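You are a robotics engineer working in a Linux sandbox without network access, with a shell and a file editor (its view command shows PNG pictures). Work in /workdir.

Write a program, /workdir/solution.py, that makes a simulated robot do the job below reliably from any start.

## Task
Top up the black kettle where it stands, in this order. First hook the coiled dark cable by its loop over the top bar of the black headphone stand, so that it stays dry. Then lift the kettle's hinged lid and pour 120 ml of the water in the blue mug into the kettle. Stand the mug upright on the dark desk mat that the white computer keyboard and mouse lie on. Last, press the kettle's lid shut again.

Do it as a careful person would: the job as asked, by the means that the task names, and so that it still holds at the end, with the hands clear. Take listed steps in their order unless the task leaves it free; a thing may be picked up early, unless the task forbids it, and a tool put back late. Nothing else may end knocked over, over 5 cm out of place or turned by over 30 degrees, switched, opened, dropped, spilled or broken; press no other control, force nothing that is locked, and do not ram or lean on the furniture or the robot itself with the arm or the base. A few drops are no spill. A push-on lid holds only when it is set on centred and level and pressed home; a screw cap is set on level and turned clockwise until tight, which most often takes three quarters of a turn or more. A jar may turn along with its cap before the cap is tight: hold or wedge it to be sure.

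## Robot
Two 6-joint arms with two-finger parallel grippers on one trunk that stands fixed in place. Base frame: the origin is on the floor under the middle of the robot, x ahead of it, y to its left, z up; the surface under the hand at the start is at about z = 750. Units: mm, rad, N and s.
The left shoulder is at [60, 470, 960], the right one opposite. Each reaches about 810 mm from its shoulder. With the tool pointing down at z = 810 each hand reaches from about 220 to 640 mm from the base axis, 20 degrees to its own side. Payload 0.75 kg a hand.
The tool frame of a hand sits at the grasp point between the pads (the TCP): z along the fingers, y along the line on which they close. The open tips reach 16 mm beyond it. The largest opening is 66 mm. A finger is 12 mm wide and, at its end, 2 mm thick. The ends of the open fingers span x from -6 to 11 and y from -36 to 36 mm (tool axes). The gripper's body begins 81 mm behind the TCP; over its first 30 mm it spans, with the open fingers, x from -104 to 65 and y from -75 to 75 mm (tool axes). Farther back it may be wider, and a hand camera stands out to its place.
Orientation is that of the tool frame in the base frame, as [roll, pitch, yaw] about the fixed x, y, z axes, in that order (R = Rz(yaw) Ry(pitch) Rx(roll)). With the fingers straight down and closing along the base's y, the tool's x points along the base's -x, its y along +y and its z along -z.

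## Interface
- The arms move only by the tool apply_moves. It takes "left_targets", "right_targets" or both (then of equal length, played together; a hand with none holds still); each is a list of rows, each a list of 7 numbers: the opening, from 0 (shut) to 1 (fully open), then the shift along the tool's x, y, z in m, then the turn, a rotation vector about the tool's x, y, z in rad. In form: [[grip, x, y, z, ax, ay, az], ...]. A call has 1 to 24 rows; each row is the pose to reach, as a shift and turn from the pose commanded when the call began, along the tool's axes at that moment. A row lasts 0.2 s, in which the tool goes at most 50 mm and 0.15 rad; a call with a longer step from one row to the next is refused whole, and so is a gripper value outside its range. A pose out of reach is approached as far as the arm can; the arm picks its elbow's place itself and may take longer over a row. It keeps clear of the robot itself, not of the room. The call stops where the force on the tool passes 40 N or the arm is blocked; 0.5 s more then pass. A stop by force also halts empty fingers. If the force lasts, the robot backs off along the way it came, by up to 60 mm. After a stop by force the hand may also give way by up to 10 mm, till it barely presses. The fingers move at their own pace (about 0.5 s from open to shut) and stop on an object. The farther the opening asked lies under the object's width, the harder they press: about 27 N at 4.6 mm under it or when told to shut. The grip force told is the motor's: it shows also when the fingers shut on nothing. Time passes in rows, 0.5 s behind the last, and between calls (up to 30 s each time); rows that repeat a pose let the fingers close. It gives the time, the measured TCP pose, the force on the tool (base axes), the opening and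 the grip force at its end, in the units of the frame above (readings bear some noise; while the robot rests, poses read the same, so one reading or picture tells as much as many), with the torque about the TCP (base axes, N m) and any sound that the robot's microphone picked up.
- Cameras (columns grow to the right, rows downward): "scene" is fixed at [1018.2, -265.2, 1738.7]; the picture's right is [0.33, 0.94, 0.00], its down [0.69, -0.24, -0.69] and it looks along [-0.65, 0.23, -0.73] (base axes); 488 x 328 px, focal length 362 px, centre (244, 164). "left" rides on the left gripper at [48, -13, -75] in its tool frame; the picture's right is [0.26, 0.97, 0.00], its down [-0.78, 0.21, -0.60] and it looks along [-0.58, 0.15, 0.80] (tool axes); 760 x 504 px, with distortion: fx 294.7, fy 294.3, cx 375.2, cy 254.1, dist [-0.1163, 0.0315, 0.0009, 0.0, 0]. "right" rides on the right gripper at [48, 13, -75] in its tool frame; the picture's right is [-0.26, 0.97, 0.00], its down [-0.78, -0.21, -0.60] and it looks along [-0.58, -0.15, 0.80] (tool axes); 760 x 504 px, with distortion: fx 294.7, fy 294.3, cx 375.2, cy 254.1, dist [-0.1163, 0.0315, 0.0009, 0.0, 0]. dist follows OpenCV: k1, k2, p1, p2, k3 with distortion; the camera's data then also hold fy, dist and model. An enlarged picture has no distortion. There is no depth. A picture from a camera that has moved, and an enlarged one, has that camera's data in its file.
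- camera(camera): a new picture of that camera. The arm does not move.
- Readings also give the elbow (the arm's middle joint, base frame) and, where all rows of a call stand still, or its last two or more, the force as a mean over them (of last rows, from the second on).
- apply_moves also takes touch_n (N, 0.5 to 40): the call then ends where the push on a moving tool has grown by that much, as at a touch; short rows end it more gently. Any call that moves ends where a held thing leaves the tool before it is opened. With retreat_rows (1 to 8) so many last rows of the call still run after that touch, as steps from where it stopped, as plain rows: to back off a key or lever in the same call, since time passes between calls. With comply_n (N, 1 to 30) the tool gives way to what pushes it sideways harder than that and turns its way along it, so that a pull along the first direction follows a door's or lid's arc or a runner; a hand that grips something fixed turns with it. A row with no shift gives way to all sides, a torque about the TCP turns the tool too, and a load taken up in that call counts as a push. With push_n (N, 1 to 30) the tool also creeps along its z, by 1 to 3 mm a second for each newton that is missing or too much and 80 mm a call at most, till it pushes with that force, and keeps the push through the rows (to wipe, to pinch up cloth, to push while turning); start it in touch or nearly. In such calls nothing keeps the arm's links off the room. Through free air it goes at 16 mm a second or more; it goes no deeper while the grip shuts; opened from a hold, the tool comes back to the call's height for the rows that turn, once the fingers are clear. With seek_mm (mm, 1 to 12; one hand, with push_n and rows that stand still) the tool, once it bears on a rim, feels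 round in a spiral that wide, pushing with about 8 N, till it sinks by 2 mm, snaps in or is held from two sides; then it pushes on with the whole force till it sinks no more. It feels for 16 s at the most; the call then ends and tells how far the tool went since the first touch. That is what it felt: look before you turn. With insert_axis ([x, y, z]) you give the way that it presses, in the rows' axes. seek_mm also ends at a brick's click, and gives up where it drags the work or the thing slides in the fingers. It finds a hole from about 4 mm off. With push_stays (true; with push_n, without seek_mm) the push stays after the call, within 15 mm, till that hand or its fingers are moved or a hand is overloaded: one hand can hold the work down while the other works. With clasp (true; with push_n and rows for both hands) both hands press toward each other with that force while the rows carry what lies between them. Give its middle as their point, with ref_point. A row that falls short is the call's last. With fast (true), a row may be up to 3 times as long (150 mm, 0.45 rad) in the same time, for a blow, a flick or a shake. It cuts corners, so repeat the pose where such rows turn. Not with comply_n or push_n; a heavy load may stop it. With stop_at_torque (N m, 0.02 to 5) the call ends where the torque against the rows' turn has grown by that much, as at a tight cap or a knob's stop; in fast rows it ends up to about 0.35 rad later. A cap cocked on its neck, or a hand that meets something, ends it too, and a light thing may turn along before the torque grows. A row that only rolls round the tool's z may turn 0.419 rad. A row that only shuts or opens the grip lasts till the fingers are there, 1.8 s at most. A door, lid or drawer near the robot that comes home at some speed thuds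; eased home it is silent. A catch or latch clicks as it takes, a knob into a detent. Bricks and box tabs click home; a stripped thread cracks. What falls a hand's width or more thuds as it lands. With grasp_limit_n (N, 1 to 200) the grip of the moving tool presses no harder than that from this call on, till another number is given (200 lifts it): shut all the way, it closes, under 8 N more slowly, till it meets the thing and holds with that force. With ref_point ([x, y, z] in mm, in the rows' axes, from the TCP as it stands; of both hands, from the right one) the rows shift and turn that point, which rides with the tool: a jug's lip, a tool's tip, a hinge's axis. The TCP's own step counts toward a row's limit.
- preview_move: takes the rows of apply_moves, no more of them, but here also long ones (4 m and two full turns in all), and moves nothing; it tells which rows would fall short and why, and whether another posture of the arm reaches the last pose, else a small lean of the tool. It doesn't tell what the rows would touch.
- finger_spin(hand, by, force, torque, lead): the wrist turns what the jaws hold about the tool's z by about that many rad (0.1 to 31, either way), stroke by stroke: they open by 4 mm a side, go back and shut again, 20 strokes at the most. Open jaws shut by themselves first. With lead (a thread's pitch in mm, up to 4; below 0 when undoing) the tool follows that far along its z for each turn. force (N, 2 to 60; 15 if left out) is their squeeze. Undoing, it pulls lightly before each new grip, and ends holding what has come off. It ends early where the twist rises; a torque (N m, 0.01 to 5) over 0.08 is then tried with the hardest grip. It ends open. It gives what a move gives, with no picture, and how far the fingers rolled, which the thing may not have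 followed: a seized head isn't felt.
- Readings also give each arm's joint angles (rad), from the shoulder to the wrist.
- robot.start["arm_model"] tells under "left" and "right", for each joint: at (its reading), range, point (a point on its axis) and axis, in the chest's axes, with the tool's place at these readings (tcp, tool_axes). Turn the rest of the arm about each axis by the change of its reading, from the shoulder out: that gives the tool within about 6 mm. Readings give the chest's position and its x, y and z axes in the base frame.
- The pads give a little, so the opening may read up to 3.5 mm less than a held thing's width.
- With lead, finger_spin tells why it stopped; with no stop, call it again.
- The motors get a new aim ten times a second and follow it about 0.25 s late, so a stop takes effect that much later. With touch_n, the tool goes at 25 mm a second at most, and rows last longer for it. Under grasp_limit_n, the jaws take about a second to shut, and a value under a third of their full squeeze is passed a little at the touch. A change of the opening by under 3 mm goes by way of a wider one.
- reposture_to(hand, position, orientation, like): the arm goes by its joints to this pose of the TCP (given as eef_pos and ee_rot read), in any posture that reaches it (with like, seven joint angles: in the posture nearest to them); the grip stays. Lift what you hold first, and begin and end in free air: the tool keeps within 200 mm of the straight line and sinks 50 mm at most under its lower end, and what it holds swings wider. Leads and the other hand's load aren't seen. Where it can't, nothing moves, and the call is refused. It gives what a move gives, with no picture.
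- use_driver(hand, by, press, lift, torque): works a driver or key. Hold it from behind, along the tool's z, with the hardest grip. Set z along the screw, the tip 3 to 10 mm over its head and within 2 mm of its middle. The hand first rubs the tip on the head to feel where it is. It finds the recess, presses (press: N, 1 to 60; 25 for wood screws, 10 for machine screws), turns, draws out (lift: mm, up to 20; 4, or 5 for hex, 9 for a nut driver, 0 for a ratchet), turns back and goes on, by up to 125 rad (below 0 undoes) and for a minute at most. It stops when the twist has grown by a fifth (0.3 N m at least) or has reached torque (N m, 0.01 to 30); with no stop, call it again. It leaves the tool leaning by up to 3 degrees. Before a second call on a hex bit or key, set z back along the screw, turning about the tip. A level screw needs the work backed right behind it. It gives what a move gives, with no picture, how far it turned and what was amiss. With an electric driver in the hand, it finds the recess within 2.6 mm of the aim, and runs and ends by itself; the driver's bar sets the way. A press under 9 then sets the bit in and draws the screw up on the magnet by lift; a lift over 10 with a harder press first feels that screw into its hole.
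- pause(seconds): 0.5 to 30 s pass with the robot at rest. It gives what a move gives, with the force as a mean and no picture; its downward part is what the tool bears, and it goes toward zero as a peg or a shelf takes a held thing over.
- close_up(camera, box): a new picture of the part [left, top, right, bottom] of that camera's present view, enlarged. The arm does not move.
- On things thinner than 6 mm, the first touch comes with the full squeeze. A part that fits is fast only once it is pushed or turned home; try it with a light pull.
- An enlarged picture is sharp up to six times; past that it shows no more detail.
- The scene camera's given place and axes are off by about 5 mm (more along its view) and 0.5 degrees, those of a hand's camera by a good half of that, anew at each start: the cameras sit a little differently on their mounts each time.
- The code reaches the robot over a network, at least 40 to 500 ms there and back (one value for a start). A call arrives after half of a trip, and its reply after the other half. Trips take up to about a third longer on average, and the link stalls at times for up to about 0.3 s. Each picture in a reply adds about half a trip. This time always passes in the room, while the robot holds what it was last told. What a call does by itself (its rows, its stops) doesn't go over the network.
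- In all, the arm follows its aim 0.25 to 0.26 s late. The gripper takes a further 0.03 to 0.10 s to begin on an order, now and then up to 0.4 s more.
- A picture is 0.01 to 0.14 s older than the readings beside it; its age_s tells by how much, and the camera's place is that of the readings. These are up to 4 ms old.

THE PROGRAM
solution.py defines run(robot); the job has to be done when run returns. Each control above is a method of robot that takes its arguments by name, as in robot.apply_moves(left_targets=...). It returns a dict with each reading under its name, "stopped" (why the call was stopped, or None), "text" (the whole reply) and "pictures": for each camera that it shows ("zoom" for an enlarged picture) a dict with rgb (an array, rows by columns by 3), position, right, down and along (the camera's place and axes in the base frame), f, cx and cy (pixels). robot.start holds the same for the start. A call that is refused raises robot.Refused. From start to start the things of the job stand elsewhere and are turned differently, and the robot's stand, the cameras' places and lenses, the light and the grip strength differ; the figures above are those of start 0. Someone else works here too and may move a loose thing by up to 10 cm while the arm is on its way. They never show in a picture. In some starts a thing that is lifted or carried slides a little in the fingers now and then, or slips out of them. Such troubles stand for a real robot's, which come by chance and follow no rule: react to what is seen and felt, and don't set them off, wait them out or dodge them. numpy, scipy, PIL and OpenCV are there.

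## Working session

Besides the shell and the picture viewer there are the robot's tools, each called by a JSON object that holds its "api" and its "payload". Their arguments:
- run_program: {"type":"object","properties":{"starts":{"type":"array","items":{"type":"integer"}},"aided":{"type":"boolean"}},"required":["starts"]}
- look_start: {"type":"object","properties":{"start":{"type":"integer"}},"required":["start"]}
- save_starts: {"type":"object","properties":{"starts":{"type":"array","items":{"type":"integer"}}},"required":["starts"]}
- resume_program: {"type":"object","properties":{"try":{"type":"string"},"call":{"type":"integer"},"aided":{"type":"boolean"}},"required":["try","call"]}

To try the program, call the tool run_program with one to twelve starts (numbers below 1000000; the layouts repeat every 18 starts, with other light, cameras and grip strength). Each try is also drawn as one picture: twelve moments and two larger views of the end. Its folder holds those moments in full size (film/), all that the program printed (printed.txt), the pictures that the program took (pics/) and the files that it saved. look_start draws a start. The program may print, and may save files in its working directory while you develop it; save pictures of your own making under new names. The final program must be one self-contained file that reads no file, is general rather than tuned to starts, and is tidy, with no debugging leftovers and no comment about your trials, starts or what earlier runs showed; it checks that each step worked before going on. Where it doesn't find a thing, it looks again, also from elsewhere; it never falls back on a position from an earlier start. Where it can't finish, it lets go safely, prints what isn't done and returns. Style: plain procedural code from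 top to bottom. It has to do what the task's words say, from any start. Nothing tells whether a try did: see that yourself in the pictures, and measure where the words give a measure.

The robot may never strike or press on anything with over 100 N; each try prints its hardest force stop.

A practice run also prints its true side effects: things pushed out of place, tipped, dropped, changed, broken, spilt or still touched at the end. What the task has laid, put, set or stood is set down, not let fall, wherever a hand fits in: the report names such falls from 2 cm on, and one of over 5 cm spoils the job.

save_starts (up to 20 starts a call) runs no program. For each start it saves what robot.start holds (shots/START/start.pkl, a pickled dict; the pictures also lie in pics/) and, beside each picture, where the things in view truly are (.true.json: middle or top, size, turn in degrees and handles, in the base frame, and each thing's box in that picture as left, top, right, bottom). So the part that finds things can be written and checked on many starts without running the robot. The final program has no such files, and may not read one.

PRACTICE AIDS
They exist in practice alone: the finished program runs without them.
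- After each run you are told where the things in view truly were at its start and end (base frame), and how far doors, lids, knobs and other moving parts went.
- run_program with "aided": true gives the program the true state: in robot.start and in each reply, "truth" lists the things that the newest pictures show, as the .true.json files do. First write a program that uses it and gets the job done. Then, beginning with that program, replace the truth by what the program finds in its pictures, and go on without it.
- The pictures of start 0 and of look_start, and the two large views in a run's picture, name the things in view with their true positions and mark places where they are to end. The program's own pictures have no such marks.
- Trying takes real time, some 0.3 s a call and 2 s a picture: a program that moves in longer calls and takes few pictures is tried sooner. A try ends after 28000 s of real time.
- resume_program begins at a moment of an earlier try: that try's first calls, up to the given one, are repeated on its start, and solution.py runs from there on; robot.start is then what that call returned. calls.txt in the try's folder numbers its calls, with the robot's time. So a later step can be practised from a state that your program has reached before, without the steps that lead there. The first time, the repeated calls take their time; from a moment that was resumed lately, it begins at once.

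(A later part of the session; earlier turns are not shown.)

```bash
cd /workdir/dev; cat p1_*.py p2_*.py
```

```text
"""Hook the cable on the stand, open the kettle, pour 120 ml, stand the mug on the mat, shut the lid.

The arms are first calibrated against the scene camera on the pattern of the desk. The things are
found by fitting their outlines to the pictures, and every move is planned clear of them.
Units: mm, rad, ml. Poses are 4 x 4 matrices; most functions take whole arrays of them.
"""
from itertools import product
from types import SimpleNamespace

import cv2
import numpy as np
from scipy import ndimage
from scipy.spatial.transform import Rotation

HANDS = ("left", "right")
X, Y, Z = np.eye(3)
DEG = np.pi / 180
DESK = 750.0


# ---------------------------------------------------------------- geometry

def unit(v):
    return v / np.maximum(np.linalg.norm(v, axis=-1, keepdims=True), 1e-9)


def heading(angle):
    return np.stack([np.cos(angle), np.sin(angle), np.zeros_like(angle)], -1)


def wrap(angle):
    return (angle + np.pi) % (2 * np.pi) - np.pi


def turn(axis, angle):
    """Pose that turns about an axis through the origin."""
    k = np.cross(np.eye(3), np.asarray(axis)[..., None, :])
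    angle = np.asarray(angle, float)[..., None, None]
    rotation = np.eye(3) + np.sin(angle) * k + (1 - np.cos(angle)) * (k @ k)
    out = np.zeros(rotation.shape[:-2] + (4, 4))
    out[..., :3, :3], out[..., 3, 3] = rotation, 1
    return out


def shift(x, y=None, z=None):
    """Pose that shifts by a vector, or by three parts."""
    v = np.asarray(x, float) if y is None else np.stack(np.broadcast_arrays(x, y, z), -1)
    out = np.tile(np.eye(4), v.shape[:-1] + (1, 1))
    out[..., :3, 3] = v
    return out


def twist(x):
    """Pose from a rotation vector and a shift."""
    return shift(x[3:]) @ turn(unit(x[:3]), np.linalg.norm(x[:3]))


def inverse(pose):
    out = np.array(pose)
    out[..., :3, :3] = np.swapaxes(pose[..., :3, :3], -1, -2)
    out[..., :3, 3:] = -out[..., :3, :3] @ pose[..., :3, 3:]
    return out


def placed(pose, points):
    return points @ np.swapaxes(pose[..., :3, :3], -1, -2) + pose[..., None, :3, 3]


def gap(a, b):
    """Distance and angle between poses."""
    cosine = ((a[..., :3, :3] * b[..., :3, :3]).sum((-1, -2)) - 1) / 2
    return np.linalg.norm(a[..., :3, 3] - b[..., :3, 3], axis=-1), np.arccos(np.clip(cosine, -1, 1))


def between(a, b, count):
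    """Poses along the straight way from a to b."""
    s = np.linspace(0, 1, count)
    spin = Rotation.from_matrix(a[:3, :3].T @ b[:3, :3]).as_rotvec()
    return shift(np.outer(s, b[:3, 3] - a[:3, 3])) @ a @ turn(unit(spin), s * np.linalg.norm(spin))


def least_squares(errors, start, spread, outlier, rounds=5):
    """Robust Gauss-Newton fit that keeps the unknowns within about `spread` of zero."""
    x, spread = np.array(start, float), np.asarray(spread, float)
    for _ in range(rounds):
        e = errors(x)
        slope = np.column_stack([errors(x + 1e-3 * step) - e for step in np.diag(spread)]) * 1e3
        weighted = slope.T / (1 + (e / outlier) ** 2)
        x -= spread * np.linalg.solve(weighted @ slope + np.eye(len(x)), weighted @ e + x / spread)
    return x


# ---------------------------------------------------------------- arms

JOINTS = [0, 1, 3, 4, 5, 6]
PLAY = np.array([0.22, 0.95, 0.45, 0.18, 0.2, 0.32]) * DEG   # half the lag that friction leaves in a joint
DROOP = np.array([0, 0.2, 0.09, 0.7, 0.5, 0]) * DEG          # sag for each N m of the arm's own weight
FULL_OPEN = 66.0


def make_arm(start, hand):
    model = start["arm_model"][hand]
    points, ranges = np.array(model["point"]), np.array(model["range"])[JOINTS]
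    upper = points[3] - points[1]
    outward = np.cross(model["axis"][1], Z)
    return SimpleNamespace(
        hand=hand, side=np.sign(model["axis"][0][2]), low=ranges[:, 0], high=ranges[:, 1],
        shoulder=np.round(start["chest position"]) + points[1], upper=np.linalg.norm(upper),
        crank=np.arctan2(upper @ outward, upper[2]) - model["at"][1],
        fore=np.linalg.norm(points[5] - points[3]), reach=np.linalg.norm(model["tcp"] - points[5]),
        offsets=np.zeros(6), mount=np.eye(4), order=None, lean=np.zeros(6), bias=np.zeros(6),
        opening=FULL_OPEN, load=None)


def links(arm, q):
    """Frames at the shoulder, the elbow and the wrist, and the tool's pose."""
    q = np.moveaxis(q, -1, 0)
    shoulder = shift(arm.shoulder) @ turn(Z, arm.side * q[0]) @ turn(Y, q[1] + arm.crank)
    elbow = shoulder @ shift(0, 0, arm.upper) @ turn(Y, q[2] - arm.crank)
    wrist = elbow @ shift(0, 0, arm.fore) @ turn(Z, arm.side * q[3]) @ turn(Y, q[4])
    return shoulder, elbow, wrist, wrist @ shift(0, 0, arm.reach) @ turn(Z, arm.side * q[5])


def tool_at(arm, q):
    return links(arm, q)[3]


def joints_for(arm, pose):
    """Joint angles for tool poses, and how far each keeps from any limit (below 0: out of reach)."""
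    wrist = pose[..., :3, 3] - arm.reach * pose[..., :3, 2] - arm.shoulder
    swing = np.arctan2(wrist[..., 1], wrist[..., 0])
    out = np.hypot(wrist[..., 0], wrist[..., 1])
    cosine = ((wrist ** 2).sum(-1) - arm.upper ** 2 - arm.fore ** 2) / (2 * arm.upper * arm.fore)
    bend = np.arccos(np.clip(cosine, -1, 1))
    rise = np.arctan2(out, wrist[..., 2]) - np.arctan2(arm.fore * np.sin(bend), arm.upper + arm.fore * np.cos(bend))
    r = inverse(turn(Z, swing) @ turn(Y, rise + bend)) @ pose
    q = np.stack([arm.side * swing, rise - arm.crank, bend + arm.crank,
                  arm.side * np.arctan2(r[..., 1, 2], r[..., 0, 2]), np.arccos(np.clip(r[..., 2, 2], -1, 1)),
                  arm.side * np.arctan2(r[..., 2, 1], -r[..., 2, 0])], -1)
    return q, joint_room(arm, q)


def joint_room(arm, q):
    """Least angle left to a joint's end, to a stretched elbow or to a straight wrist."""
    ends = np.minimum(q - arm.low, arm.high - q).min(-1) - 4 * DEG
    return np.minimum.reduce([ends, (q[..., 2] - arm.crank - 40 * DEG) / 1.2, q[..., 4] - 14 * DEG,
                              100 * DEG - np.abs(q[..., 0])])


def droop(arm, q):
    shoulder, elbow, wrist, _ = links(arm, q)
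    s, e, w = (frame[..., :3, 3] / 1000 for frame in (shoulder, elbow, wrist))
    hand = w + 0.07 * wrist[..., :3, 2]
    at_wrist = np.cross(hand - w, -8.8 * Z)
    at_elbow = np.cross(hand - e, -8.8 * Z) + np.cross((w - e) / 2, -6.9 * Z)
    at_shoulder = at_elbow + np.cross(e - s, -19.6 * Z)
    pairs = [(at_shoulder, Z), (at_shoulder, shoulder[..., :3, 1]), (at_elbow, shoulder[..., :3, 1]),
             (at_wrist, arm.side * elbow[..., :3, 2]), (at_wrist, wrist[..., :3, 1]), (at_wrist, wrist[..., :3, 2])]
    return DROOP * np.stack([(torque * axis).sum(-1) for torque, axis in pairs], -1)


def note(w, reply):
    """Keeps the newest readings."""
    for arm in w.arms.values():
        if arm.hand + "_eef_pos" not in reply:
            continue
        arm.read = shift(reply[arm.hand + "_eef_pos"])
        arm.read[:3, :3] = Rotation.from_euler("xyz", reply[arm.hand + "_ee_rot"]).as_matrix()
        arm.motors = np.array(reply[arm.hand + "_joint angles"])[JOINTS]
        arm.width = reply[arm.hand + "_width"]
    return reply


def joints_now(arm):
    return arm.motors + arm.offsets


def true_tool(arm, motors, read, offsets):
    return tool_at(arm, motors + offsets) @ inverse(tool_at(arm, motors)) @ read


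def tool_now(arm):
    return true_tool(arm, arm.motors, arm.read, arm.offsets)


def anchor(w, arm):
    """Orders the arm to where it is, so that the pose that rows count from is known."""
    arm.order = arm.motors - droop(arm, arm.motors) - arm.bias
    arm.lean = np.zeros(6)
    pose = tool_at(arm, arm.order)
    note(w, w.robot.reposture_to(hand=arm.hand, position=pose[:3, 3].tolist(),
                                 orientation=Rotation.from_matrix(pose[:3, :3]).as_euler("xyz").tolist(),
                                 like=np.insert(arm.order, 2, 0).tolist()))


def send(w, arm, orders, **options):
    """Plays motor angles as rows; tells why they were stopped, if they were."""
    way = [arm.order]
    for q in orders:
        poses = tool_at(arm, np.linspace(way[-1], q, 9))
        far, turned = gap(poses[:-1], poses[1:])
        way.extend(np.linspace(way[-1], q, int(8 * max(far.max() / 46, turned.max() / 0.14)) + 2)[1:])
    for first in range(1, len(way), 24):
        steps = inverse(tool_at(arm, arm.order)) @ tool_at(arm, np.array(way[first:first + 24]))
        rows = np.column_stack([np.full(len(steps), arm.opening / FULL_OPEN), steps[:, :3, 3] / 1000,
                                Rotation.from_matrix(steps[:, :3, :3]).as_rotvec()])
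        reply = note(w, w.robot.apply_moves(**{arm.hand + "_targets": rows.tolist()}, **options))
        arm.order = way[first + len(steps) - 1]
        if reply["stopped"]:
            anchor(w, arm)
            return reply["stopped"]
    return None


def play(w, arm, path, **options):
    """Goes to one joint goal a row, leading each joint by its friction and sag."""
    goals, orders = np.vstack([joints_now(arm), path]) - arm.offsets, []
    for before, goal in zip(goals, goals[1:]):
        arm.lean = np.clip(arm.lean + (goal - before) / (0.15 * DEG), -1, 1)
        orders.append(goal - droop(arm, goal) - arm.bias + PLAY * arm.lean)
    return send(w, arm, orders, **options)


def follow(w, arm, path, pace=30.0, learn=True, **options):
    """Follows a dense joint path at up to `pace` mm a row; in free air it learns from where it comes to rest."""
    path = np.vstack([joints_now(arm), path])
    poses = tool_at(arm, path)
    far, turned = gap(poses[:-1], poses[1:])
    length = np.r_[0, np.cumsum(np.maximum.reduce([far, 250 * turned, 200 * np.abs(np.diff(path, axis=0)).max(1)]))]
    calls = int(length[-1] / (pace * 13)) + 1
    count = max(3, int(1.6 * length[-1] / calls / pace) + 1)
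    progress = (1 - np.cos(np.pi * np.arange(1, count + 1) / count)) / 2
    for call in range(calls):
        goals = np.column_stack([np.interp((call + progress) * length[-1] / calls, length, column) for column in path.T])
        stopped = play(w, arm, goals, **options)
        if stopped:
            return stopped
        if learn:
            arm.bias += 0.7 * (joints_now(arm) - goals[-1]) * (np.abs(arm.lean) > 0.9)
    return None


def grip(w, arm, opening, **options):
    """Moves the fingers alone and gives the width that they reach."""
    arm.opening = opening
    send(w, arm, [arm.order] * 3, **options)
    return arm.width


# ---------------------------------------------------------------- pictures

def take(w, camera, box=None):
    """A new view: the picture with its lens and the camera's true pose."""
    reply = w.robot.camera(camera=camera) if box is None else w.robot.close_up(camera=camera, box=box)
    picture = note(w, reply)["pictures"][camera if box is None else "zoom"]
    given = shift(picture["position"])
    given[:3, :3] = Rotation.from_matrix(np.column_stack([picture[k] for k in ("right", "down", "along")])).as_matrix()
    view = SimpleNamespace(camera=camera, rgb=picture["rgb"], given=given, f=picture["f"], cache={},
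                           fy=picture.get("fy", picture["f"]), cx=picture["cx"] - 0.5, cy=picture["cy"] - 0.5,
                           dist=np.array(picture.get("dist", np.zeros(5))))
    if camera != "scene":
        arm = w.arms[camera]
        view.motors, view.width = arm.motors, arm.width
        view.on_tool = w.on_tool[camera]
    locate_view(w, view)
    return view


def locate_view(w, view):
    if view.camera == "scene":
        view.pose = view.given @ w.scene_error
    else:
        arm = w.arms[view.camera]
        view.tool = true_tool(arm, view.motors, view.given @ inverse(view.on_tool), arm.offsets)
        view.pose = view.tool @ view.on_tool @ arm.mount


def project(view, points, pose=None):
    """Pixels of base points, and whether they lie in the picture."""
    pose = view.pose if pose is None else pose
    local = (points - pose[:3, 3]) @ pose[:3, :3]
    depth = np.maximum(local[..., 2], 1.0)
    x, y = local[..., 0] / depth, local[..., 1] / depth
    if view.dist.any():
        k1, k2, p1, p2, k3 = view.dist
        r2 = x * x + y * y
        scale = 1 + r2 * (k1 + r2 * (k2 + r2 * k3))
        x, y = (x * scale + 2 * p1 * x * y + p2 * (r2 + 2 * x * x), y * scale + p1 * (r2 + 2 * y * y) + 2 * p2 * x * y)
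    u, v = view.cx + view.f * x, view.cy + view.fy * y
    height, width = view.rgb.shape[:2]
    return np.stack([u, v], -1), (depth > 1) & (u >= 0) & (v >= 0) & (u <= width - 1) & (v <= height - 1)


def rays_of(view, pixels):
    """Directions of pixels in the camera's axes."""
    lens = np.array([[view.f, 0, view.cx], [0, view.fy, view.cy], [0, 0, 1]])
    flat = cv2.undistortPointsIter(np.reshape(pixels, (-1, 1, 2)).astype(float), lens, view.dist, None, None,
                                   (cv2.TERM_CRITERIA_COUNT, 20, 0))[:, 0]
    return np.column_stack([flat, np.ones(len(flat))])


def on_level(pose, rays, height):
    """Where a camera's rays meet a level plane."""
    way = rays @ pose[:3, :3].T
    return pose[:3, 3] + way * ((height - pose[2, 3]) / way[:, 2])[:, None]


def sample(image, pixels):
    flat = np.clip(pixels, -9, 9999).astype(np.float32).reshape(-1, 2)
    padded = np.pad(flat, ((0, -len(flat) % 512), (0, 0))).reshape(-1, 512, 2)
    values = cv2.remap(image, padded, None, cv2.INTER_LINEAR, borderMode=cv2.BORDER_REPLICATE)
    return values.reshape((-1,) + image.shape[2:])[:len(flat)].reshape(pixels.shape[:-1] + image.shape[2:])


def blur(image, sigma):
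    return cv2.GaussianBlur(np.asarray(image, np.float32), (0, 0), sigma)


def zoom_on(w, camera, centre, radius):
    """An enlarged view of a ball around a base point; None if the camera doesn't see it."""
    whole = SimpleNamespace(**vars(w.whole[camera]))
    if camera != "scene":
        arm = w.arms[camera]
        whole.pose = tool_now(arm) @ w.on_tool[camera] @ arm.mount
    else:
        locate_view(w, whole)
    pixels, seen = project(whole, centre + radius * np.vstack([np.zeros(3), np.eye(3), -np.eye(3)]))
    if not seen[0]:
        return None
    size = np.array(whole.rgb.shape[1::-1], float)
    half = size / 2 * np.clip(np.abs(pixels - pixels[0]).max() * 2 / size[1], 1 / 6, 1)
    middle = np.clip(pixels[0], half, size - half)
    return take(w, camera, np.r_[middle - half, middle + half].tolist())


# ---------------------------------------------------------------- the desk as a map, and calibration

CELL = 2.0
PLAN = np.stack(np.meshgrid(np.arange(60, 1000, CELL), np.arange(-950, 950, CELL), [DESK], indexing="ij"), -1)[:, :, 0]
MAT_THICKNESS, MAT_DEPTH = 3.0, 320.0


def from_above(views, pose=None):
    """The views laid on the desk's plane, and where they cover it."""
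    total, count = 0, 0
    for view in views:
        pixels, seen = project(view, PLAN, pose)
        total = total + sample(view.rgb, pixels) * seen[..., None].astype(np.float32)
        count = count + seen
    return total / np.maximum(count, 1)[..., None], count > 0


def cell_of(points):
    return tuple(np.clip(np.round((points[..., k] - PLAN[0, 0, k]) / CELL).astype(int), 0, PLAN.shape[k] - 1) for k in (0, 1))


def band(image, known, fine, coarse):
    shade = np.log(image.mean(-1) + 3) * known
    return (blur(shade, fine) / (blur(known, fine) + 1e-6) - blur(shade, coarse) / (blur(known, coarse) + 1e-6)) * known


def leather(image, known):
    """The faint pattern of the desk's cover, blanked wherever something else shows."""
    other = (np.abs(band(image, known, 1, 3)) > 0.06) | (image.mean(-1) > 170) | ~known
    plain = ~ndimage.maximum_filter(other, 7)
    return np.clip(band(image, plain, 1, 6), -0.1, 0.1).astype(np.float32), plain


def match_patches(pattern, plain, chart, reach, least):
    """Desk points of a view's patches, where the map has them, and how alike they are."""
    half, found = 16, []
    edge = half + reach
    usable = (ndimage.uniform_filter(plain * 1.0, 2 * half) > 0.7) & (ndimage.uniform_filter(chart[1] * 1.0, 2 * half) > 0.3)
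    for i, j in product(range(edge, pattern.shape[0] - edge, 12), range(edge, pattern.shape[1] - edge, 12)):
        patch = pattern[i - half:i + half + 1, j - half:j + half + 1]
        if not usable[i, j] or patch.std() < 0.006:
            continue
        alike = cv2.matchTemplate(chart[0][i - edge:i + edge + 1, j - edge:j + edge + 1], patch, cv2.TM_CCORR_NORMED)
        _, best, _, (v, u) = cv2.minMaxLoc(alike)
        if best > least and min(u, v) > 0 and max(u, v) < 2 * reach:
            peak = [u + peak_offset(*alike[u - 1:u + 2, v]), v + peak_offset(*alike[u, v - 1:v + 2]), reach]
            found.append(np.r_[PLAN[i, j], PLAN[i, j] + CELL * (np.array(peak) - reach), best])
    found = np.reshape(found, (-1, 7))
    return found[:, :3], found[:, 3:6], found[:, 6]


def peak_offset(before, at, after):
    return 0.5 * (before - after) / np.minimum(before - 2 * at + after, -1e-9)


def agreeing(eye, seen, mapped, alike):
    """The largest set of matches that one small turn of the camera explains."""
    a, b = unit(seen - eye), unit(mapped - eye)
    best = np.zeros(len(a), bool)
    for pair in np.random.default_rng(0).integers(len(a), size=(200, 2)):
        if np.linalg.norm(a[pair[0]] - a[pair[1]]) > 0.05:
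            spin = Rotation.align_vectors(b[pair], a[pair])[0]
            fits = np.linalg.norm(spin.apply(a) - b, axis=1) < 0.02
            if spin.magnitude() < 0.2 and alike[fits].sum() > alike[best].sum():
                best = fits
    return best


def register(w, view, stages=((36, 0.5, 8), (8, 0.5, 3), (4, 0.6, 2))):
    """Matches a hand's view to the map: the camera's pose, its rays and their points on the map."""
    pose, x = view.pose, np.zeros(6)
    for reach, least, tolerance in stages:
        seen, mapped, alike = match_patches(*leather(*from_above([view], pose)), w.chart, reach, least)
        keep = agreeing(pose[:3, 3], seen, mapped, alike) if reach > 20 and len(seen) else alike > 0
        if keep.sum() < 10:
            return None
        rays, mapped = placed(inverse(pose), seen[keep]), mapped[keep]

        def errors(x):
            return (on_level(view.pose @ twist(x), rays, DESK) - mapped)[:, :2].ravel()
        for outlier in (20 * tolerance if reach > 20 else tolerance, tolerance / 2):
            x = least_squares(errors, x, [0.1] * 3 + [30] * 3, outlier, 4)
        pose = view.pose @ twist(x)
    good = np.linalg.norm(errors(x).reshape(-1, 2), axis=1) < tolerance
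    return (pose, rays[good], mapped[good]) if good.sum() >= 40 and good.mean() > 0.5 else None


def surface_height(w, points):
    if w.mat is None:
        return np.full(len(points), DESK)
    return DESK + MAT_THICKNESS * ((points - w.mat.edge) @ w.mat.inward > 0)


def calibrate(w):
    """Fits the joints' offsets and the three cameras' mounts to all matches; gives the misfit in mm."""
    spread = np.r_[[0.008] * 3, 4, 4, 7, np.tile(np.r_[np.array([0.5, 0.6, 0.6, 2.5, 2, 3]) * DEG, [0.005] * 3, 2.5, 2.5, 4], 2)]
    scene = w.whole["scene"].given
    sets = []
    for view, rays, mapped in w.matches:
        pick = np.linspace(0, len(rays) - 1, min(len(rays), 70)).astype(int)
        sets.append((view, rays[pick], placed(inverse(scene), mapped[pick]), surface_height(w, mapped[pick])))

    def adopt(x):
        w.scene_error = twist(x[:6])
        for arm, part in zip(w.arms.values(), x[6:].reshape(2, 12)):
            arm.offsets, arm.mount = part[:6].copy(), twist(part[6:])

    def errors(x):
        adopt(x)
        out = []
        for view, rays, scene_rays, height in sets:
            locate_view(w, view)
            out.append((on_level(view.pose, rays, height) - on_level(scene @ w.scene_error, scene_rays, height))[:, :2])
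        return np.concatenate(out).ravel() / 4
    x = least_squares(errors, least_squares(errors, np.zeros(30), spread, 100, 2), spread, 0.7, 4)
    misfit = 4 * np.median(np.abs(errors(x)))
    for view in w.views:
        locate_view(w, view)
    return misfit


def aimed(position, target, roll):
    """Tool poses at positions, pointing at targets; at roll 0 the camera is on the robot's side."""
    way = unit(np.asarray(target, float) - position)
    tilt = turn(unit(np.cross(-Z, way)), np.arccos(np.clip(-way[..., 2], -1, 1)))
    return shift(position) @ tilt @ turn(Z, roll) @ turn(Y, np.pi)


def joint_line(a, b):
    return np.linspace(a, b, int(np.abs(b - a).max() / (2 * DEG)) + 2)


def rest_joints(arm):
    """Folded over the robot's own base, out of the scene camera's way."""
    inward = arm.side * 55 * DEG
    spot = arm.shoulder + 200 * heading(inward) + 200 * Z
    return joints_for(arm, aimed(spot, spot - Z, inward))[0]


# Right hand's place (x, y, z), the desk point that it aims at (x, y) and its roll in degrees; the left is its mirror image.
SURVEY = [((300, -200, 1110), (340, -200), 20), ((420, -200, 1110), (400, 0), 110), ((330, -120, 1110), (520, 0), -20),
          ((440, -340, 1110), (360, -260), -90), ((400, -520, 1110), (400, -350), 80), ((290, -400, 1110), (480, -400), 0)]
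SURVEY_MORE = [((420, -250, 1100), (420, -100), 60), ((350, -250, 1100), (300, -50), -40), ((450, -380, 1100), (480, -200), 120)]


def survey(w):
    """Maps the desk with the scene camera, looks it over with both hands and calibrates them."""
    for arm in w.arms.values():
        anchor(w, arm)
        follow(w, arm, joint_line(joints_now(arm), rest_joints(arm)), 45)
    w.whole["scene"] = take(w, "scene")
    size = np.array(w.whole["scene"].rgb.shape[1::-1])
    pixels, seen = project(w.whole["scene"], PLAN[90:380:10, 125:-125:10])
    for corner in product(range(3), range(3)):
        low, high = np.array(corner) * size * 0.32, (np.array(corner) * 0.32 + 0.36) * size
        if (seen & (pixels > low).all(-1) & (pixels < high).all(-1)).sum() > 10:
            w.views.append(take(w, "scene", np.r_[low, high].tolist()))
    w.chart = leather(*from_above(w.views))
    for arm in w.arms.values():
        mirror, matched = np.array([1, arm.side, 1]), 0
        for number, (spot, target, roll) in enumerate(SURVEY + SURVEY_MORE):
            if number >= len(SURVEY) and matched >= 5:
                break
            goal = joints_for(arm, aimed(mirror * spot, mirror * (*target, DESK), arm.side * roll * DEG))[0]
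            follow(w, arm, joint_line(joints_now(arm), goal), 45)
            view = w.whole[arm.hand] = take(w, arm.hand)
            w.views.append(view)
            found = register(w, view)
            if found:
                w.matches.append((view, *found[1:]))
                matched += 1
        follow(w, arm, joint_line(joints_now(arm), rest_joints(arm)), 45)
        if matched < 3:
            raise RuntimeError(f"the {arm.hand} hand's pictures can't be matched to the desk")
    if calibrate(w) > 2.5:
        raise RuntimeError("the arms can't be calibrated")


def make_world(robot):
    w = SimpleNamespace(robot=robot, arms={hand: make_arm(robot.start, hand) for hand in HANDS}, scene_error=np.eye(4),
                        on_tool={}, whole={}, views=[], matches=[], chart=None, mat=None, things={}, lid=0.0)
    note(w, robot.start)
    for hand, arm in w.arms.items():
        picture = robot.start["pictures"][hand]
        given = shift(picture["position"])
        given[:3, :3] = Rotation.from_matrix(np.column_stack([picture[k] for k in ("right", "down", "along")])).as_matrix()
        w.on_tool[hand] = inverse(arm.read) @ given
    return w
```

```bash
cd /workdir/dev; cat p3_*.py
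```

```text
# ---------------------------------------------------------------- shapes of the things
# Each has its origin on the desk under its axis. Its x points to the kettle's or the mug's handle, to the
# tip of the stand's bar or to the cable's plugs.

def spaced(corners, step):
    """Points along a polyline and its directions there."""
    corners = np.array(corners, float)
    length = np.r_[0, np.cumsum(np.linalg.norm(np.diff(corners, axis=0), axis=1))]
    marks = (np.arange(int(length[-1] / step) + 1) + 0.5) * length[-1] / (int(length[-1] / step) + 1)
    ahead, behind = (np.column_stack([np.interp(marks + d, length, c) for c in corners.T]) for d in (0.3, -0.3))
    return (ahead + behind) / 2, unit(ahead - behind)


def arc(radius, z, first=0, last=360):
    return radius * heading(np.linspace(first, last, 61) * DEG) + z * Z


def make_shape(edges=(), rods=(), cones=(), circles=(), step=6.0):
    """edges: polylines; rods: (polyline, radius); cones: (x, lower z, its radius, upper z, its radius)."""
    lines = [spaced(edge, step) for edge in edges]
    tubes = [np.column_stack([*spaced(line, step)]) for line, _ in rods]
    tubes = [np.column_stack([t, np.tile([radius, 0], (len(t), 1))]) for t, (_, radius) in zip(tubes, rods)]
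    for x, z0, r0, z1, r1 in cones:
        if z1 - z0 > 25:
            at, way = spaced([(x, 0, z0), (x, 0, z1)], step)
            tubes.append(np.column_stack([at, way, np.interp(at[:, 2], (z0, z1), (r0, r1)), np.full(len(at), (r1 - r0) / (z1 - z0))]))
    points, tubes = np.vstack([p for p, _ in lines]), np.vstack(tubes + [np.zeros((0, 8))])
    extent = np.vstack([points, tubes[:, :3]])
    middle = (extent.min(0) + extent.max(0)) / 2
    return SimpleNamespace(
        points=points, ways=np.vstack([d for _, d in lines]), cones=cones, circles=circles, tubes=tubes,
        middle=middle, size=np.linalg.norm(extent - middle, axis=1).max() + 25,
        rods=[(np.array(a, float), np.array(b, float), r) for line, r in rods for a, b in zip(line, line[1:])])


MUG_RADIUS, MUG_HEIGHT, MUG_BORE, MUG_FLOOR = 39.0, 95.0, 34.3, 6.0
MUG = make_shape(
    edges=[arc(MUG_RADIUS - 1.2, MUG_HEIGHT - 0.4), arc(MUG_RADIUS - 1, 1)], cones=[(0, 0, MUG_RADIUS, MUG_HEIGHT - 1, MUG_RADIUS)],
    rods=[([(41, y, 76), (50, y, 80), (60, y, 76), (68, y, 66), (71, y, 54), (68, y, 40), (60, y, 27), (50, y, 20), (41, y, 16)], 4)
          for y in (-3, 3)],
    circles=[(MUG_RADIUS - 1.2, MUG_HEIGHT)], step=4.0)

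RIM, RIM_RADIUS, HINGE, KNOB, LID_OPEN = 196.0, 59.0, np.array([62.0, 0, 199]), np.array([-13.0, 0, 221]), 82 * DEG
SPOUT = [(-30, 51, RIM), (-46, 35, RIM), (-60, 19, RIM), (-72, 8, RIM), (-77, 0, RIM)]
KETTLE = make_shape(
    edges=[arc(RIM_RADIUS, RIM, -120, 120), SPOUT, SPOUT * np.array([1, -1, 1]), arc(77, 4)],
    cones=[(0, 0, 78, RIM - 2, RIM_RADIUS), (-45, 170, 20, RIM - 2, 30)],
    rods=[([(66, 0, 174), (100, 0, 173), (117, 0, 166), (126, 0, 150), (129, 0, 70), (122, 0, 52), (105, 0, 43), (78, 0, 42)], 11.5),
          ([(40, -69, 22), (55, -95, 22)], 8)],
    circles=[(RIM_RADIUS, RIM), (77, 4)])
LID = make_shape(
    edges=[arc(57.5, 200, -133, 133), [(-39, -41, 200), (-39, 41, 200)], arc(11, KNOB[2]) + KNOB[0] * X],
    cones=[(9, 198, 48, 204, 46), (KNOB[0], 205, 5, 225, 11)], step=4.0)

BAR, BAR_RADIUS, POST, BEND, TIP = 262.0, 8.0, -36.0, 52.0, np.array([66.0, 0, 272])
STAND = make_shape(
    edges=[arc(65, 8)], cones=[(0, 0, 65, 8, 65)], circles=[(65, 8)],
    rods=[([(POST, 0, 12), (POST, 0, BAR - 8)], 6.5), ([(POST + 4, 0, BAR), (BEND, 0, BAR), TIP], BAR_RADIUS)], step=5.0)

COIL, COIL_HALF, COIL_Z = 29.5, 5.0, 6.0
CABLE = make_shape(
    edges=[[(53, y, 6), (85, y, 5)] for y in (17.5, 6.5, -8.5, -15.5)] + [[(86, 7, 5), (86, 17, 5)], [(86, -9, 5), (86, -15, 5)]],
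    rods=[([tuple(p) for p in arc(COIL, COIL_Z)[::3]], COIL_HALF), ([(36, 15, 4), (42, 12, 4), (52, 12, 4)], 1.3),
          ([(35, -15, 4), (42, -12, 4), (52, -12, 4)], 1.3)],
    circles=[(COIL - COIL_HALF, COIL_Z), (COIL + COIL_HALF, COIL_Z)], step=3.0)
SHAPES = {"kettle": KETTLE, "mug": MUG, "stand": STAND, "cable": CABLE, "lid": LID}


def lid_pose(kettle, angle):
    return kettle @ shift(HINGE) @ turn(Y, angle) @ shift(-HINGE)


def distance_to(shape, points):
    """Signed distance of points, in a shape's own axes, from its solids."""
    nearest = np.full(points.shape[:-1], 1e4)
    for x, z0, r0, z1, r1 in shape.cones:
        z = points[..., 2]
        side = np.hypot(points[..., 0] - x, points[..., 1]) - np.interp(z, (z0, z1), (r0, r1))
        end = np.maximum(z0 - z, z - z1)
        nearest = np.minimum(nearest, np.where((side > 0) & (end > 0), np.hypot(side, end), np.maximum(side, end)))
    for a, b, radius in shape.rods:
        along = np.clip((points - a) @ (b - a) / ((b - a) @ (b - a)), 0, 1)
        nearest = np.minimum(nearest, np.linalg.norm(points - a - along[..., None] * (b - a), axis=-1) - radius)
    return nearest


def behind_cones(shape, points, eye):
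    """Whether a shape's thick parts hide points from an eye, all in its own axes."""
    steps = np.array([3, 6, 10, 15, 22, 30, 45, 60, 80, 100, 125, 150, 180, 220, 260, 300, 350.0])
    steps = np.minimum(steps, np.linalg.norm(eye - points, axis=1)[:, None])
    along = points[:, None] + steps[..., None] * unit(eye - points)[:, None]
    return (distance_to(SimpleNamespace(cones=shape.cones, rods=()), along) < -1.0).any(1)


# A finger as two convex solids: faces (a, b, c, d) with a x + b y + c z + d < 0 inside, and y counted outward from its pad.
FINGER_SOLIDS = np.array([[[0, -1, -0.075, 1.2], [0, 1, 0.39, -8.2], [0, 0, 1, -16], [-1, 0, 0.33, -10.3], [1, 0.38, 0.33, -13], [0, 0, -1, -49]],
                          [[0, -1, -0.075, 1.2], [0, 1, 0, -26], [0, 0, 1, 45], [-1, 0, 0, -30], [1, 0, 0, -24], [0, 0, -1, -72]]])


def behind_fingers(view, points):
    hidden = np.zeros(len(points), bool)
    if view.camera == "scene":
        return hidden
    local = placed(inverse(view.tool), np.vstack([view.pose[:3, 3], points]))
    for side, faces in product((-1, 1), FINGER_SOLIDS):
        outside = (local * [1, side, 1] - view.width / 2 * Y) @ faces[:, :3].T + faces[:, 3] - 2.0
        slope = outside[1:] - outside[0]
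        cross = -outside[0] / np.where(np.abs(slope) < 1e-9, 1e-9, slope)
        hidden |= np.where(slope < 0, cross, 0).max(1) < np.where(slope >= 0, cross, 1).min(1).clip(max=1)
    return hidden


def outline(shape, eye):
    """Points and directions of the edges that a shape shows to an eye, in its own axes."""
    at, way, radius, slope = shape.tubes[:, :3], shape.tubes[:, 3:6], shape.tubes[:, 6], shape.tubes[:, 7]
    height = ((eye - at) * way).sum(1)
    toward = eye - at - height[:, None] * way
    cosine = (radius + slope * height) / np.maximum(np.linalg.norm(toward, axis=1), 1e-6)
    keep = (np.abs(cosine) < 0.95) & (np.abs(height) < 8 * np.linalg.norm(toward, axis=1))
    points, ways = [shape.points], [shape.ways]
    for side in (-1, 1):
        sine = side * np.sqrt(1 - np.minimum(cosine ** 2, 1))
        out = cosine[:, None] * unit(toward) + sine[:, None] * np.cross(way, unit(toward))
        points.append((at + radius[:, None] * out)[keep])
        ways.append((way + slope[:, None] * out)[keep])
    points, ways = np.vstack(points), np.vstack(ways)
    shown = ~behind_cones(shape, points, eye)
    return points[shown], ways[shown]


def visible_outline(view, shape, pose, blockers=()):
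    """The outline's points in view: in the shape's axes, as pixels, and the edge's normal there."""
    eye = view.pose[None, :3, 3]
    points, ways = outline(shape, placed(inverse(pose), eye)[0])
    base = placed(pose, points)
    pixels, seen = project(view, base)
    seen &= ~behind_fingers(view, base)
    for other, at in blockers:
        seen &= ~behind_cones(other, placed(inverse(at), base), placed(inverse(at), eye)[0])
    along = unit(project(view, placed(pose, points + 0.5 * ways))[0] - pixels)
    return points[seen], pixels[seen], along[seen][:, ::-1] * [-1, 1]


# ---------------------------------------------------------------- finding the things

def tensor(rgb, sigma):
    """Strength and doubled direction of the colour edges of a picture."""
    shade = blur(np.log(rgb.astype(np.float32) + 8), sigma)
    gx, gy = (cv2.Sobel(shade, cv2.CV_32F, *order, scale=1 / 8) for order in ((1, 0), (0, 1)))
    return np.dstack([(gx * gx + gy * gy).mean(-1), (gx * gx - gy * gy).mean(-1), (2 * gx * gy).mean(-1)])


def edges_of(view):
    if "edges" not in view.cache:
        view.cache["edges"] = tensor(view.rgb, 0.9)
    return view.cache["edges"]


def lined_up(edges, normals):
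    """From -1 to 1: how well clear edges have these normals."""
    nx, ny = normals[..., 0], normals[..., 1]
    return (edges[..., 1] * (nx * nx - ny * ny) + edges[..., 2] * 2 * nx * ny) / (edges[..., 0] + 0.014 ** 2)


def support(views, parts, blockers=(), slack=1.0):
    """Share of the outlines of (shape, pose) parts that the views show as edges, give or take `slack` mm."""
    total, count = 0.0, 0
    for view, (shape, pose) in product(views, parts):
        points, pixels, normals = visible_outline(view, shape, pose, blockers)
        if len(points):
            size = slack * view.f / np.linalg.norm(placed(pose, points) - view.pose[:3, 3], axis=1)
            across = pixels[:, None] + (size[:, None] * np.linspace(-1, 1, 5))[..., None] * normals[:, None]
            total += (np.maximum(lined_up(sample(edges_of(view), across), normals[:, None]), 0) ** 3).max(1).sum()
            count += len(points)
    return total / (count + 30)


def edge_matches(view, shape, pose, reach, blockers):
    """Outline points with the likeliest edge within `reach` mm: points, edge pixels, normals, mm for a pixel."""
    points, pixels, normals = visible_outline(view, shape, pose, blockers)
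    if not len(points):
        return points, pixels, normals, np.zeros(0)
    size = np.linalg.norm(placed(pose, points) - view.pose[:3, 3], axis=1) / view.f
    steps = np.linspace(-1, 1, 2 * int(np.clip(reach / np.median(size), 4, 40)) + 1)
    offsets = np.maximum(reach / size, 2.5)[:, None] * steps
    edges = sample(edges_of(view), pixels[:, None] + offsets[..., None] * normals[:, None])
    strength = np.sqrt(edges[..., 0])
    worth = np.maximum(lined_up(edges, normals[:, None]), 0) ** 3 * strength ** 0.4 * np.exp(-steps ** 2)
    worth[:, 1:-1] *= (strength[:, 1:-1] >= strength[:, :-2]) & (strength[:, 1:-1] >= strength[:, 2:])
    rows, best = np.arange(len(points)), worth[:, 1:-1].argmax(1) + 1
    fine = peak_offset(strength[rows, best - 1], strength[rows, best], strength[rows, best + 1]).clip(-1, 1)
    found = pixels + (offsets[rows, best] + fine * (offsets[:, 1] - offsets[:, 0]))[:, None] * normals
    keep = worth[rows, best] > 0.015
    return points[keep], found[keep], normals[keep], size[keep]


# The mug's rounded rim and foot as (radius of the ring, its height, radius of the rounding, angle up to which it is blue).
MUG_LIP, MUG_FOOT = (36.75, 92.7, 2.3, 60 * DEG), (33.0, 5.0, 5.0)


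def mug_edges(eye):
    """The mug's outline for an eye, in its own axes: points, directions, ways across, and where blue lies behind and white ahead."""
    out, edges = heading(np.arange(0, 360, 3) * DEG), []
    for ring, height, rounding, *glaze in (MUG_LIP, MUG_FOOT):
        toward = np.arctan2(eye[2] - height, out @ eye - ring)
        span = np.arccos(np.minimum(rounding / np.hypot(eye[2] - height, out @ eye - ring), 1))
        if glaze:
            angle = glaze[0] + np.clip(0, wrap(toward - glaze[0]) - span, wrap(toward - glaze[0]) + span)
            shown, side = (angle > 0) & ((angle <= glaze[0]) | (eye[2] > MUG_HEIGHT + 0.1 * np.linalg.norm(eye))), np.sign(glaze[0] - angle)
        else:
            angle = wrap(toward - span * np.sign(wrap(toward + np.pi / 4)))
            shown, side = np.abs(angle + np.pi / 4) < 0.7, np.ones(len(out))
        normal = np.cos(angle)[:, None] * out + np.sin(angle)[:, None] * Z
        across = np.cross(normal, np.cross(Z, out)) * (side == 0)[:, None] + side[:, None] * normal
        edges.append(np.column_stack([ring * out + height * Z + rounding * normal, np.cross(Z, out), across, side >= 0, side <= 0])[shown])
    if np.hypot(*eye[:2]) > 1.2 * MUG_RADIUS:
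        for side in heading(np.arctan2(eye[1], eye[0]) + np.array([-1, 1]) * np.arccos(MUG_RADIUS / np.hypot(*eye[:2]))):
            edges.append([(*(MUG_RADIUS - TAPER * (MUG_LIP[1] - z)) * side[:2], z, *Z, *side, 1, 0) for z in range(8, 90, 2)])
    return np.split(np.vstack(edges), [3, 6, 9, 10], axis=1)
TAPER = 0.012


def blue_and_white(view):
    if "colours" not in view.cache:
        colour = blur(view.rgb, 0.8)
        view.cache["colours"] = np.dstack([colour[..., 2] - colour[..., 0], 0.5 * colour[..., 0]]) / (blur(colour.mean(-1), 12) + 12)[..., None]
    return view.cache["colours"]


def mug_matches(view, shape, pose, reach, blockers):
    """Like edge_matches, for the borders of the mug's blue outside and of its white rim."""
    points, ways, outward, blue, white = mug_edges(placed(inverse(pose), view.pose[None, :3, 3])[0])
    pixels, seen = project(view, placed(pose, points))
    normals = unit(project(view, placed(pose, points + 0.5 * ways))[0] - pixels)[:, ::-1] * [-1, 1]
    normals *= np.sign((normals * (project(view, placed(pose, points + 0.5 * outward))[0] - pixels)).sum(1, keepdims=True))
    size = np.linalg.norm(placed(pose, points) - view.pose[:3, 3], axis=1) / view.f
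    steps = np.linspace(-1, 1, 121)
    across = pixels[:, None] + (np.maximum(reach / size, 5)[:, None] * steps)[..., None] * normals[:, None]
    behind, ahead = (sample(blue_and_white(view), across + d * normals[:, None]) for d in (-1.5, 1.5))
    fall = (blue * (behind - ahead)[..., 0] * (behind[..., 0] > 0.03) + white * (ahead - behind)[..., 1] * (ahead[..., 0] < 0.15))
    rows, best = np.arange(len(points)), (fall * np.exp(-0.7 * steps ** 2)).argmax(1)
    keep = seen & (fall[rows, best] > 0.12) & ~behind_fingers(view, placed(pose, points))
    return points[keep], across[rows, best][keep], normals[keep], size[keep]


def fit_outline(views, parts_at, spread, reaches, blockers=(), matcher=edge_matches):
    """The unknowns x for which the (shape, pose) parts of parts_at(x) lie on the views' edges."""
    x = np.zeros(len(spread))
    for reach in reaches:
        found = [(view, k, *matcher(view, shape, pose, reach, blockers))
                 for view, (k, (shape, pose)) in product(views, enumerate(parts_at(x)))]

        def errors(x):
            parts = parts_at(x)
            return np.concatenate([((project(view, placed(parts[k][1], points))[0] - pixels) * normals).sum(1) * size / 2
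                                   for view, k, points, pixels, normals, size in found])
        x = least_squares(errors, x, spread, reach / 8, 3)
    return x


def parts_of(w, name, pose):
    parts = [(SHAPES[name], pose)]
    return parts + [(LID, lid_pose(pose, w.lid))] if name == "kettle" else parts


def blockers_for(w, name):
    return [(SHAPES[other], pose) for other, pose in w.things.items() if other != name and other in ("kettle", "mug")]


def fit_standing(w, name, views, pose, reaches, spread=(20, 20, 0.01, 0.4)):
    """Fits the place and the turn of a thing that stands upright."""
    def moved(x):
        return shift(x[:3]) @ pose @ turn(Z, x[3])
    return moved(fit_outline(views, lambda x: parts_of(w, name, moved(x)), spread, reaches, blockers_for(w, name)))


def fit_mug(view, mug, reaches, tilt=0.15):
    """Fits the mug's place and tilt to a view; also gives the shares of its rim and of its whole outline that show."""
    def moved(x):
        return mug @ shift(0, 0, 85) @ twist(np.r_[x[:2], 0, x[2:]]) @ shift(0, 0, -85)
    pose = moved(fit_outline([view], lambda x: [(MUG, moved(x))], [tilt, tilt, 10, 10, 10], reaches, matcher=mug_matches))
    points, pixels, normals, size = mug_matches(view, MUG, pose, 1.5, ())
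    close = np.abs(((project(view, placed(pose, points))[0] - pixels) * normals).sum(1) * size) < 0.7
    return pose, np.sum(close & (points[:, 2] > MUG_LIP[1])) / 120, close.sum() / 260


def circle_votes(views, circles, grid):
    """For each point of a desk grid, how clearly the views show level circles around it."""
    votes = 0
    for radius, z in circles:
        span = np.arange(-int(radius / CELL) - 4, int(radius / CELL) + 5) * CELL
        dy, dx = np.meshgrid(span, span, indexing="ij")
        band = np.exp(-0.5 * ((np.hypot(dx, dy) - radius) / 2.0) ** 2) / (dx ** 2 + dy ** 2 + 1)
        field, cover = 0, 0
        for view in views:
            pixels, seen = project(view, grid + z * Z)
            if seen.any():
                edges = tensor(sample(view.rgb, pixels), 0.7)
                seen = ndimage.minimum_filter(seen, 5)
                field = field + edges[..., 1:] * (seen / (edges[..., 0] + 0.02 ** 2))[..., None]
                cover = cover + seen
        if np.any(cover):
            total = (band * (dx ** 2 + dy ** 2)).sum()
            votes = votes + (cv2.filter2D(field[..., 0], -1, band * (dx ** 2 - dy ** 2) / total)
                             + cv2.filter2D(field[..., 1], -1, band * 2 * dx * dy / total)) / np.sqrt(blur(cover, radius / CELL / 2) + 1)
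    return votes + np.zeros(grid.shape[:2])


def blueness(views, pose):
    """Share of the mug's side that shows blue, in the view where it is greatest."""
    best = 0.0
    for view in views:
        facing = np.arctan2(*(view.pose[:3, 3] - pose[:3, 3])[1::-1])
        side = pose[:3, 3] + np.vstack([MUG_RADIUS * heading(facing + np.linspace(-0.7, 0.7, 5)) + z * Z for z in (30, 50, 70)])
        pixels, seen = project(view, side)
        colour = sample(view.rgb, pixels).astype(float)
        best = max(best, np.mean(seen & (colour[:, 2] > 1.3 * colour[:, 0] + 3)))
    return best


def search(w, name, views, near=None, within=140):
    """The likeliest pose of a standing thing in the views and its support; near: only around this point."""
    grid = PLAN[60:320, 100:-100]
    if near is not None:
        i, j = cell_of(near)
        cells = int((within + 90) / CELL)
        grid = PLAN[max(i - cells, 0):i + cells, max(j - cells, 0):j + cells]
    votes = circle_votes(views, SHAPES[name].circles, grid)
    peaks = (votes == ndimage.maximum_filter(votes, 9)) & (votes > 0)
    if near is not None:
        peaks &= np.linalg.norm((grid - near)[..., :2], axis=-1) < within
    spots = grid[peaks][np.argsort(-votes[peaks])]
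    if name == "mug":
        spots = [spot for spot in spots[:12] if blueness(views, shift(spot)) > 0.3]
    blockers, best = blockers_for(w, name), (None, 0.0)
    for spot in spots[:3]:
        seeing = [view for view in views if project(view, spot + np.outer([0, 100, 200], Z))[1].any()]
        seeing = sorted(seeing, key=lambda view: np.linalg.norm(view.pose[:3, 3] - spot) / view.f)[:8]
        turns = shift(spot) @ turn(Z, np.arange(0, 360, 8) * DEG)
        worth = np.array([support(seeing, parts_of(w, name, pose), blockers, 4) for pose in turns])
        tops = np.flatnonzero(worth == ndimage.maximum_filter(worth, 5, mode="wrap"))
        for k in tops[np.argsort(-worth[tops])][:2]:
            pose = fit_standing(w, name, seeing, turns[k], (7, 4, 2.5))
            best = max(best, (pose, support(seeing, parts_of(w, name, pose), blockers, 1.5)), key=lambda b: b[1])
        if best[1] > 0.6:
            break
    return best


def find_mat(w):
    """The mat shows as a long, thin, dark line with the white keyboard behind it; also maps how far the things on it are."""
    maps, ridge, cover = [], 0, 0
    for view in w.views:
        if view.camera != "scene":
            image, seen = from_above([view])
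            seen &= ~behind_fingers(view, PLAN.reshape(-1, 3)).reshape(seen.shape)
            maps.append(np.ma.array(image.mean(-1), mask=~seen)[::2, ::2])
            shade = np.log(image.mean(-1) + 3)
            before, behind = np.roll(shade, 2, 0), np.roll(shade, -2, 0)
            even = ndimage.minimum_filter(seen, 7) & (np.abs(before - behind) < 0.2) & (before < np.log(170))
            ridge, cover = ridge + even * np.clip(np.minimum(before, behind) - shade, 0, 0.15), cover + even
    ridge = blur(ridge / (cover + 1), 0.6)
    yaw, depth = np.meshgrid(np.arange(-15, 15, 0.2) * DEG, np.arange(380, 720, 1.0))
    along = np.arange(-500, 700, 4.0)
    best = np.argmax([ridge[cell_of(d * X + along[:, None] * heading(row + np.pi / 2)[:, None])].mean(-1)
                      for row, d in zip(yaw, depth[:, 0])])
    inward, edge = heading(yaw.flat[best]), depth.flat[best] * X + DESK * Z
    line = ndimage.median_filter(ridge[cell_of(edge + along[:, None] * np.cross(Z, inward))], 21)
    shown = along[line > max(0.5 * np.percentile(line, 75), 0.012)]
    shade = np.ma.median(np.ma.stack(maps), 0).filled(255).repeat(2, 0).repeat(2, 1)
    inside = (PLAN - edge) @ inward
    white = (blur(shade, 1.5) > 2 * np.median(shade[(np.abs(inside) < 100) & (np.abs(PLAN[..., 1]) < 500)])) & (inside > 0)
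    if len(shown) < 100 or white[(inside < MAT_DEPTH) & (PLAN[..., 1] > shown.min())].sum() < 2000:
        return None
    return SimpleNamespace(edge=edge, inward=inward, ends=(shown.min(), shown.max()),
                           clutter=CELL * ndimage.distance_transform_edt(~white & (inside < MAT_DEPTH)))


def water_level(view, mug):
    """Height of the water in the mug's middle, and the share of its edge that shows."""
    colour = np.log(blur(view.rgb, 0.8) + 5)
    out = heading(np.arange(0, 360, 2) * DEG)
    ring = MUG_BORE * (out - (out @ mug[2, :3] / mug[2, 2])[:, None] * Z)
    eye = placed(inverse(mug), view.pose[None, :3, 3])[0]

    def matches(view, shape, pose, reach, blockers):
        """Like edge_matches, for the line inside which the wall loses red without growing brighter."""
        wall = placed(inverse(mug) @ pose, ring)
        mouth = wall + (MUG_HEIGHT - wall[:, 2:]) / (eye[2] - wall[:, 2:]) * (eye - wall)
        pixels, seen = project(view, placed(pose, ring))
        normals = unit(np.roll(pixels, 1, 0) - np.roll(pixels, -1, 0))[:, ::-1] * [-1, 1]
        normals *= np.sign((normals * (pixels - pixels.mean(0))).sum())
        size = np.linalg.norm(wall - eye, axis=1) / view.f
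        steps = np.linspace(-1, 1, 101)
        across = pixels[:, None] + (reach * steps / size[:, None])[..., None] * normals[:, None]
        inside, outside = (sample(colour, across + side * max(0.45 / size.mean(), 1.3) * normals[:, None]) for side in (-1, 1))
        change = ndimage.uniform_filter1d(outside - inside, 3, 0, mode="wrap")
        fall = (change[..., 0] - change[..., 1:].mean(-1)) * (change[..., 1] > -0.1)
        rows, best = np.arange(len(ring)), (fall * np.exp(-0.3 * steps ** 2)).argmax(1)
        keep = (seen & ~behind_fingers(view, placed(pose, ring)) & (np.hypot(*mouth.T[:2]) < MUG_BORE - 2)
                & (fall[rows, best] > 0.025))
        return ring[keep], across[rows, best][keep], normals[keep], size[keep]
    found = []
    for guess in range(12, 80, 8):
        x = guess * Z + fit_outline([view], lambda x: [(MUG, mug @ shift(guess * Z + x))], [0.4, 0.4, 30], (4, 3, 2, 1, 1), matcher=matches)
        points, pixels, normals, size = matches(view, MUG, mug @ shift(x), 1.5, ())
        miss = ((project(view, placed(mug @ shift(x), points))[0] - pixels) * normals).sum(1) * size
        found.append((x[2], np.sum(np.abs(miss) < 0.3) / len(ring)))
    return max(found, key=lambda f: f[1])
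```

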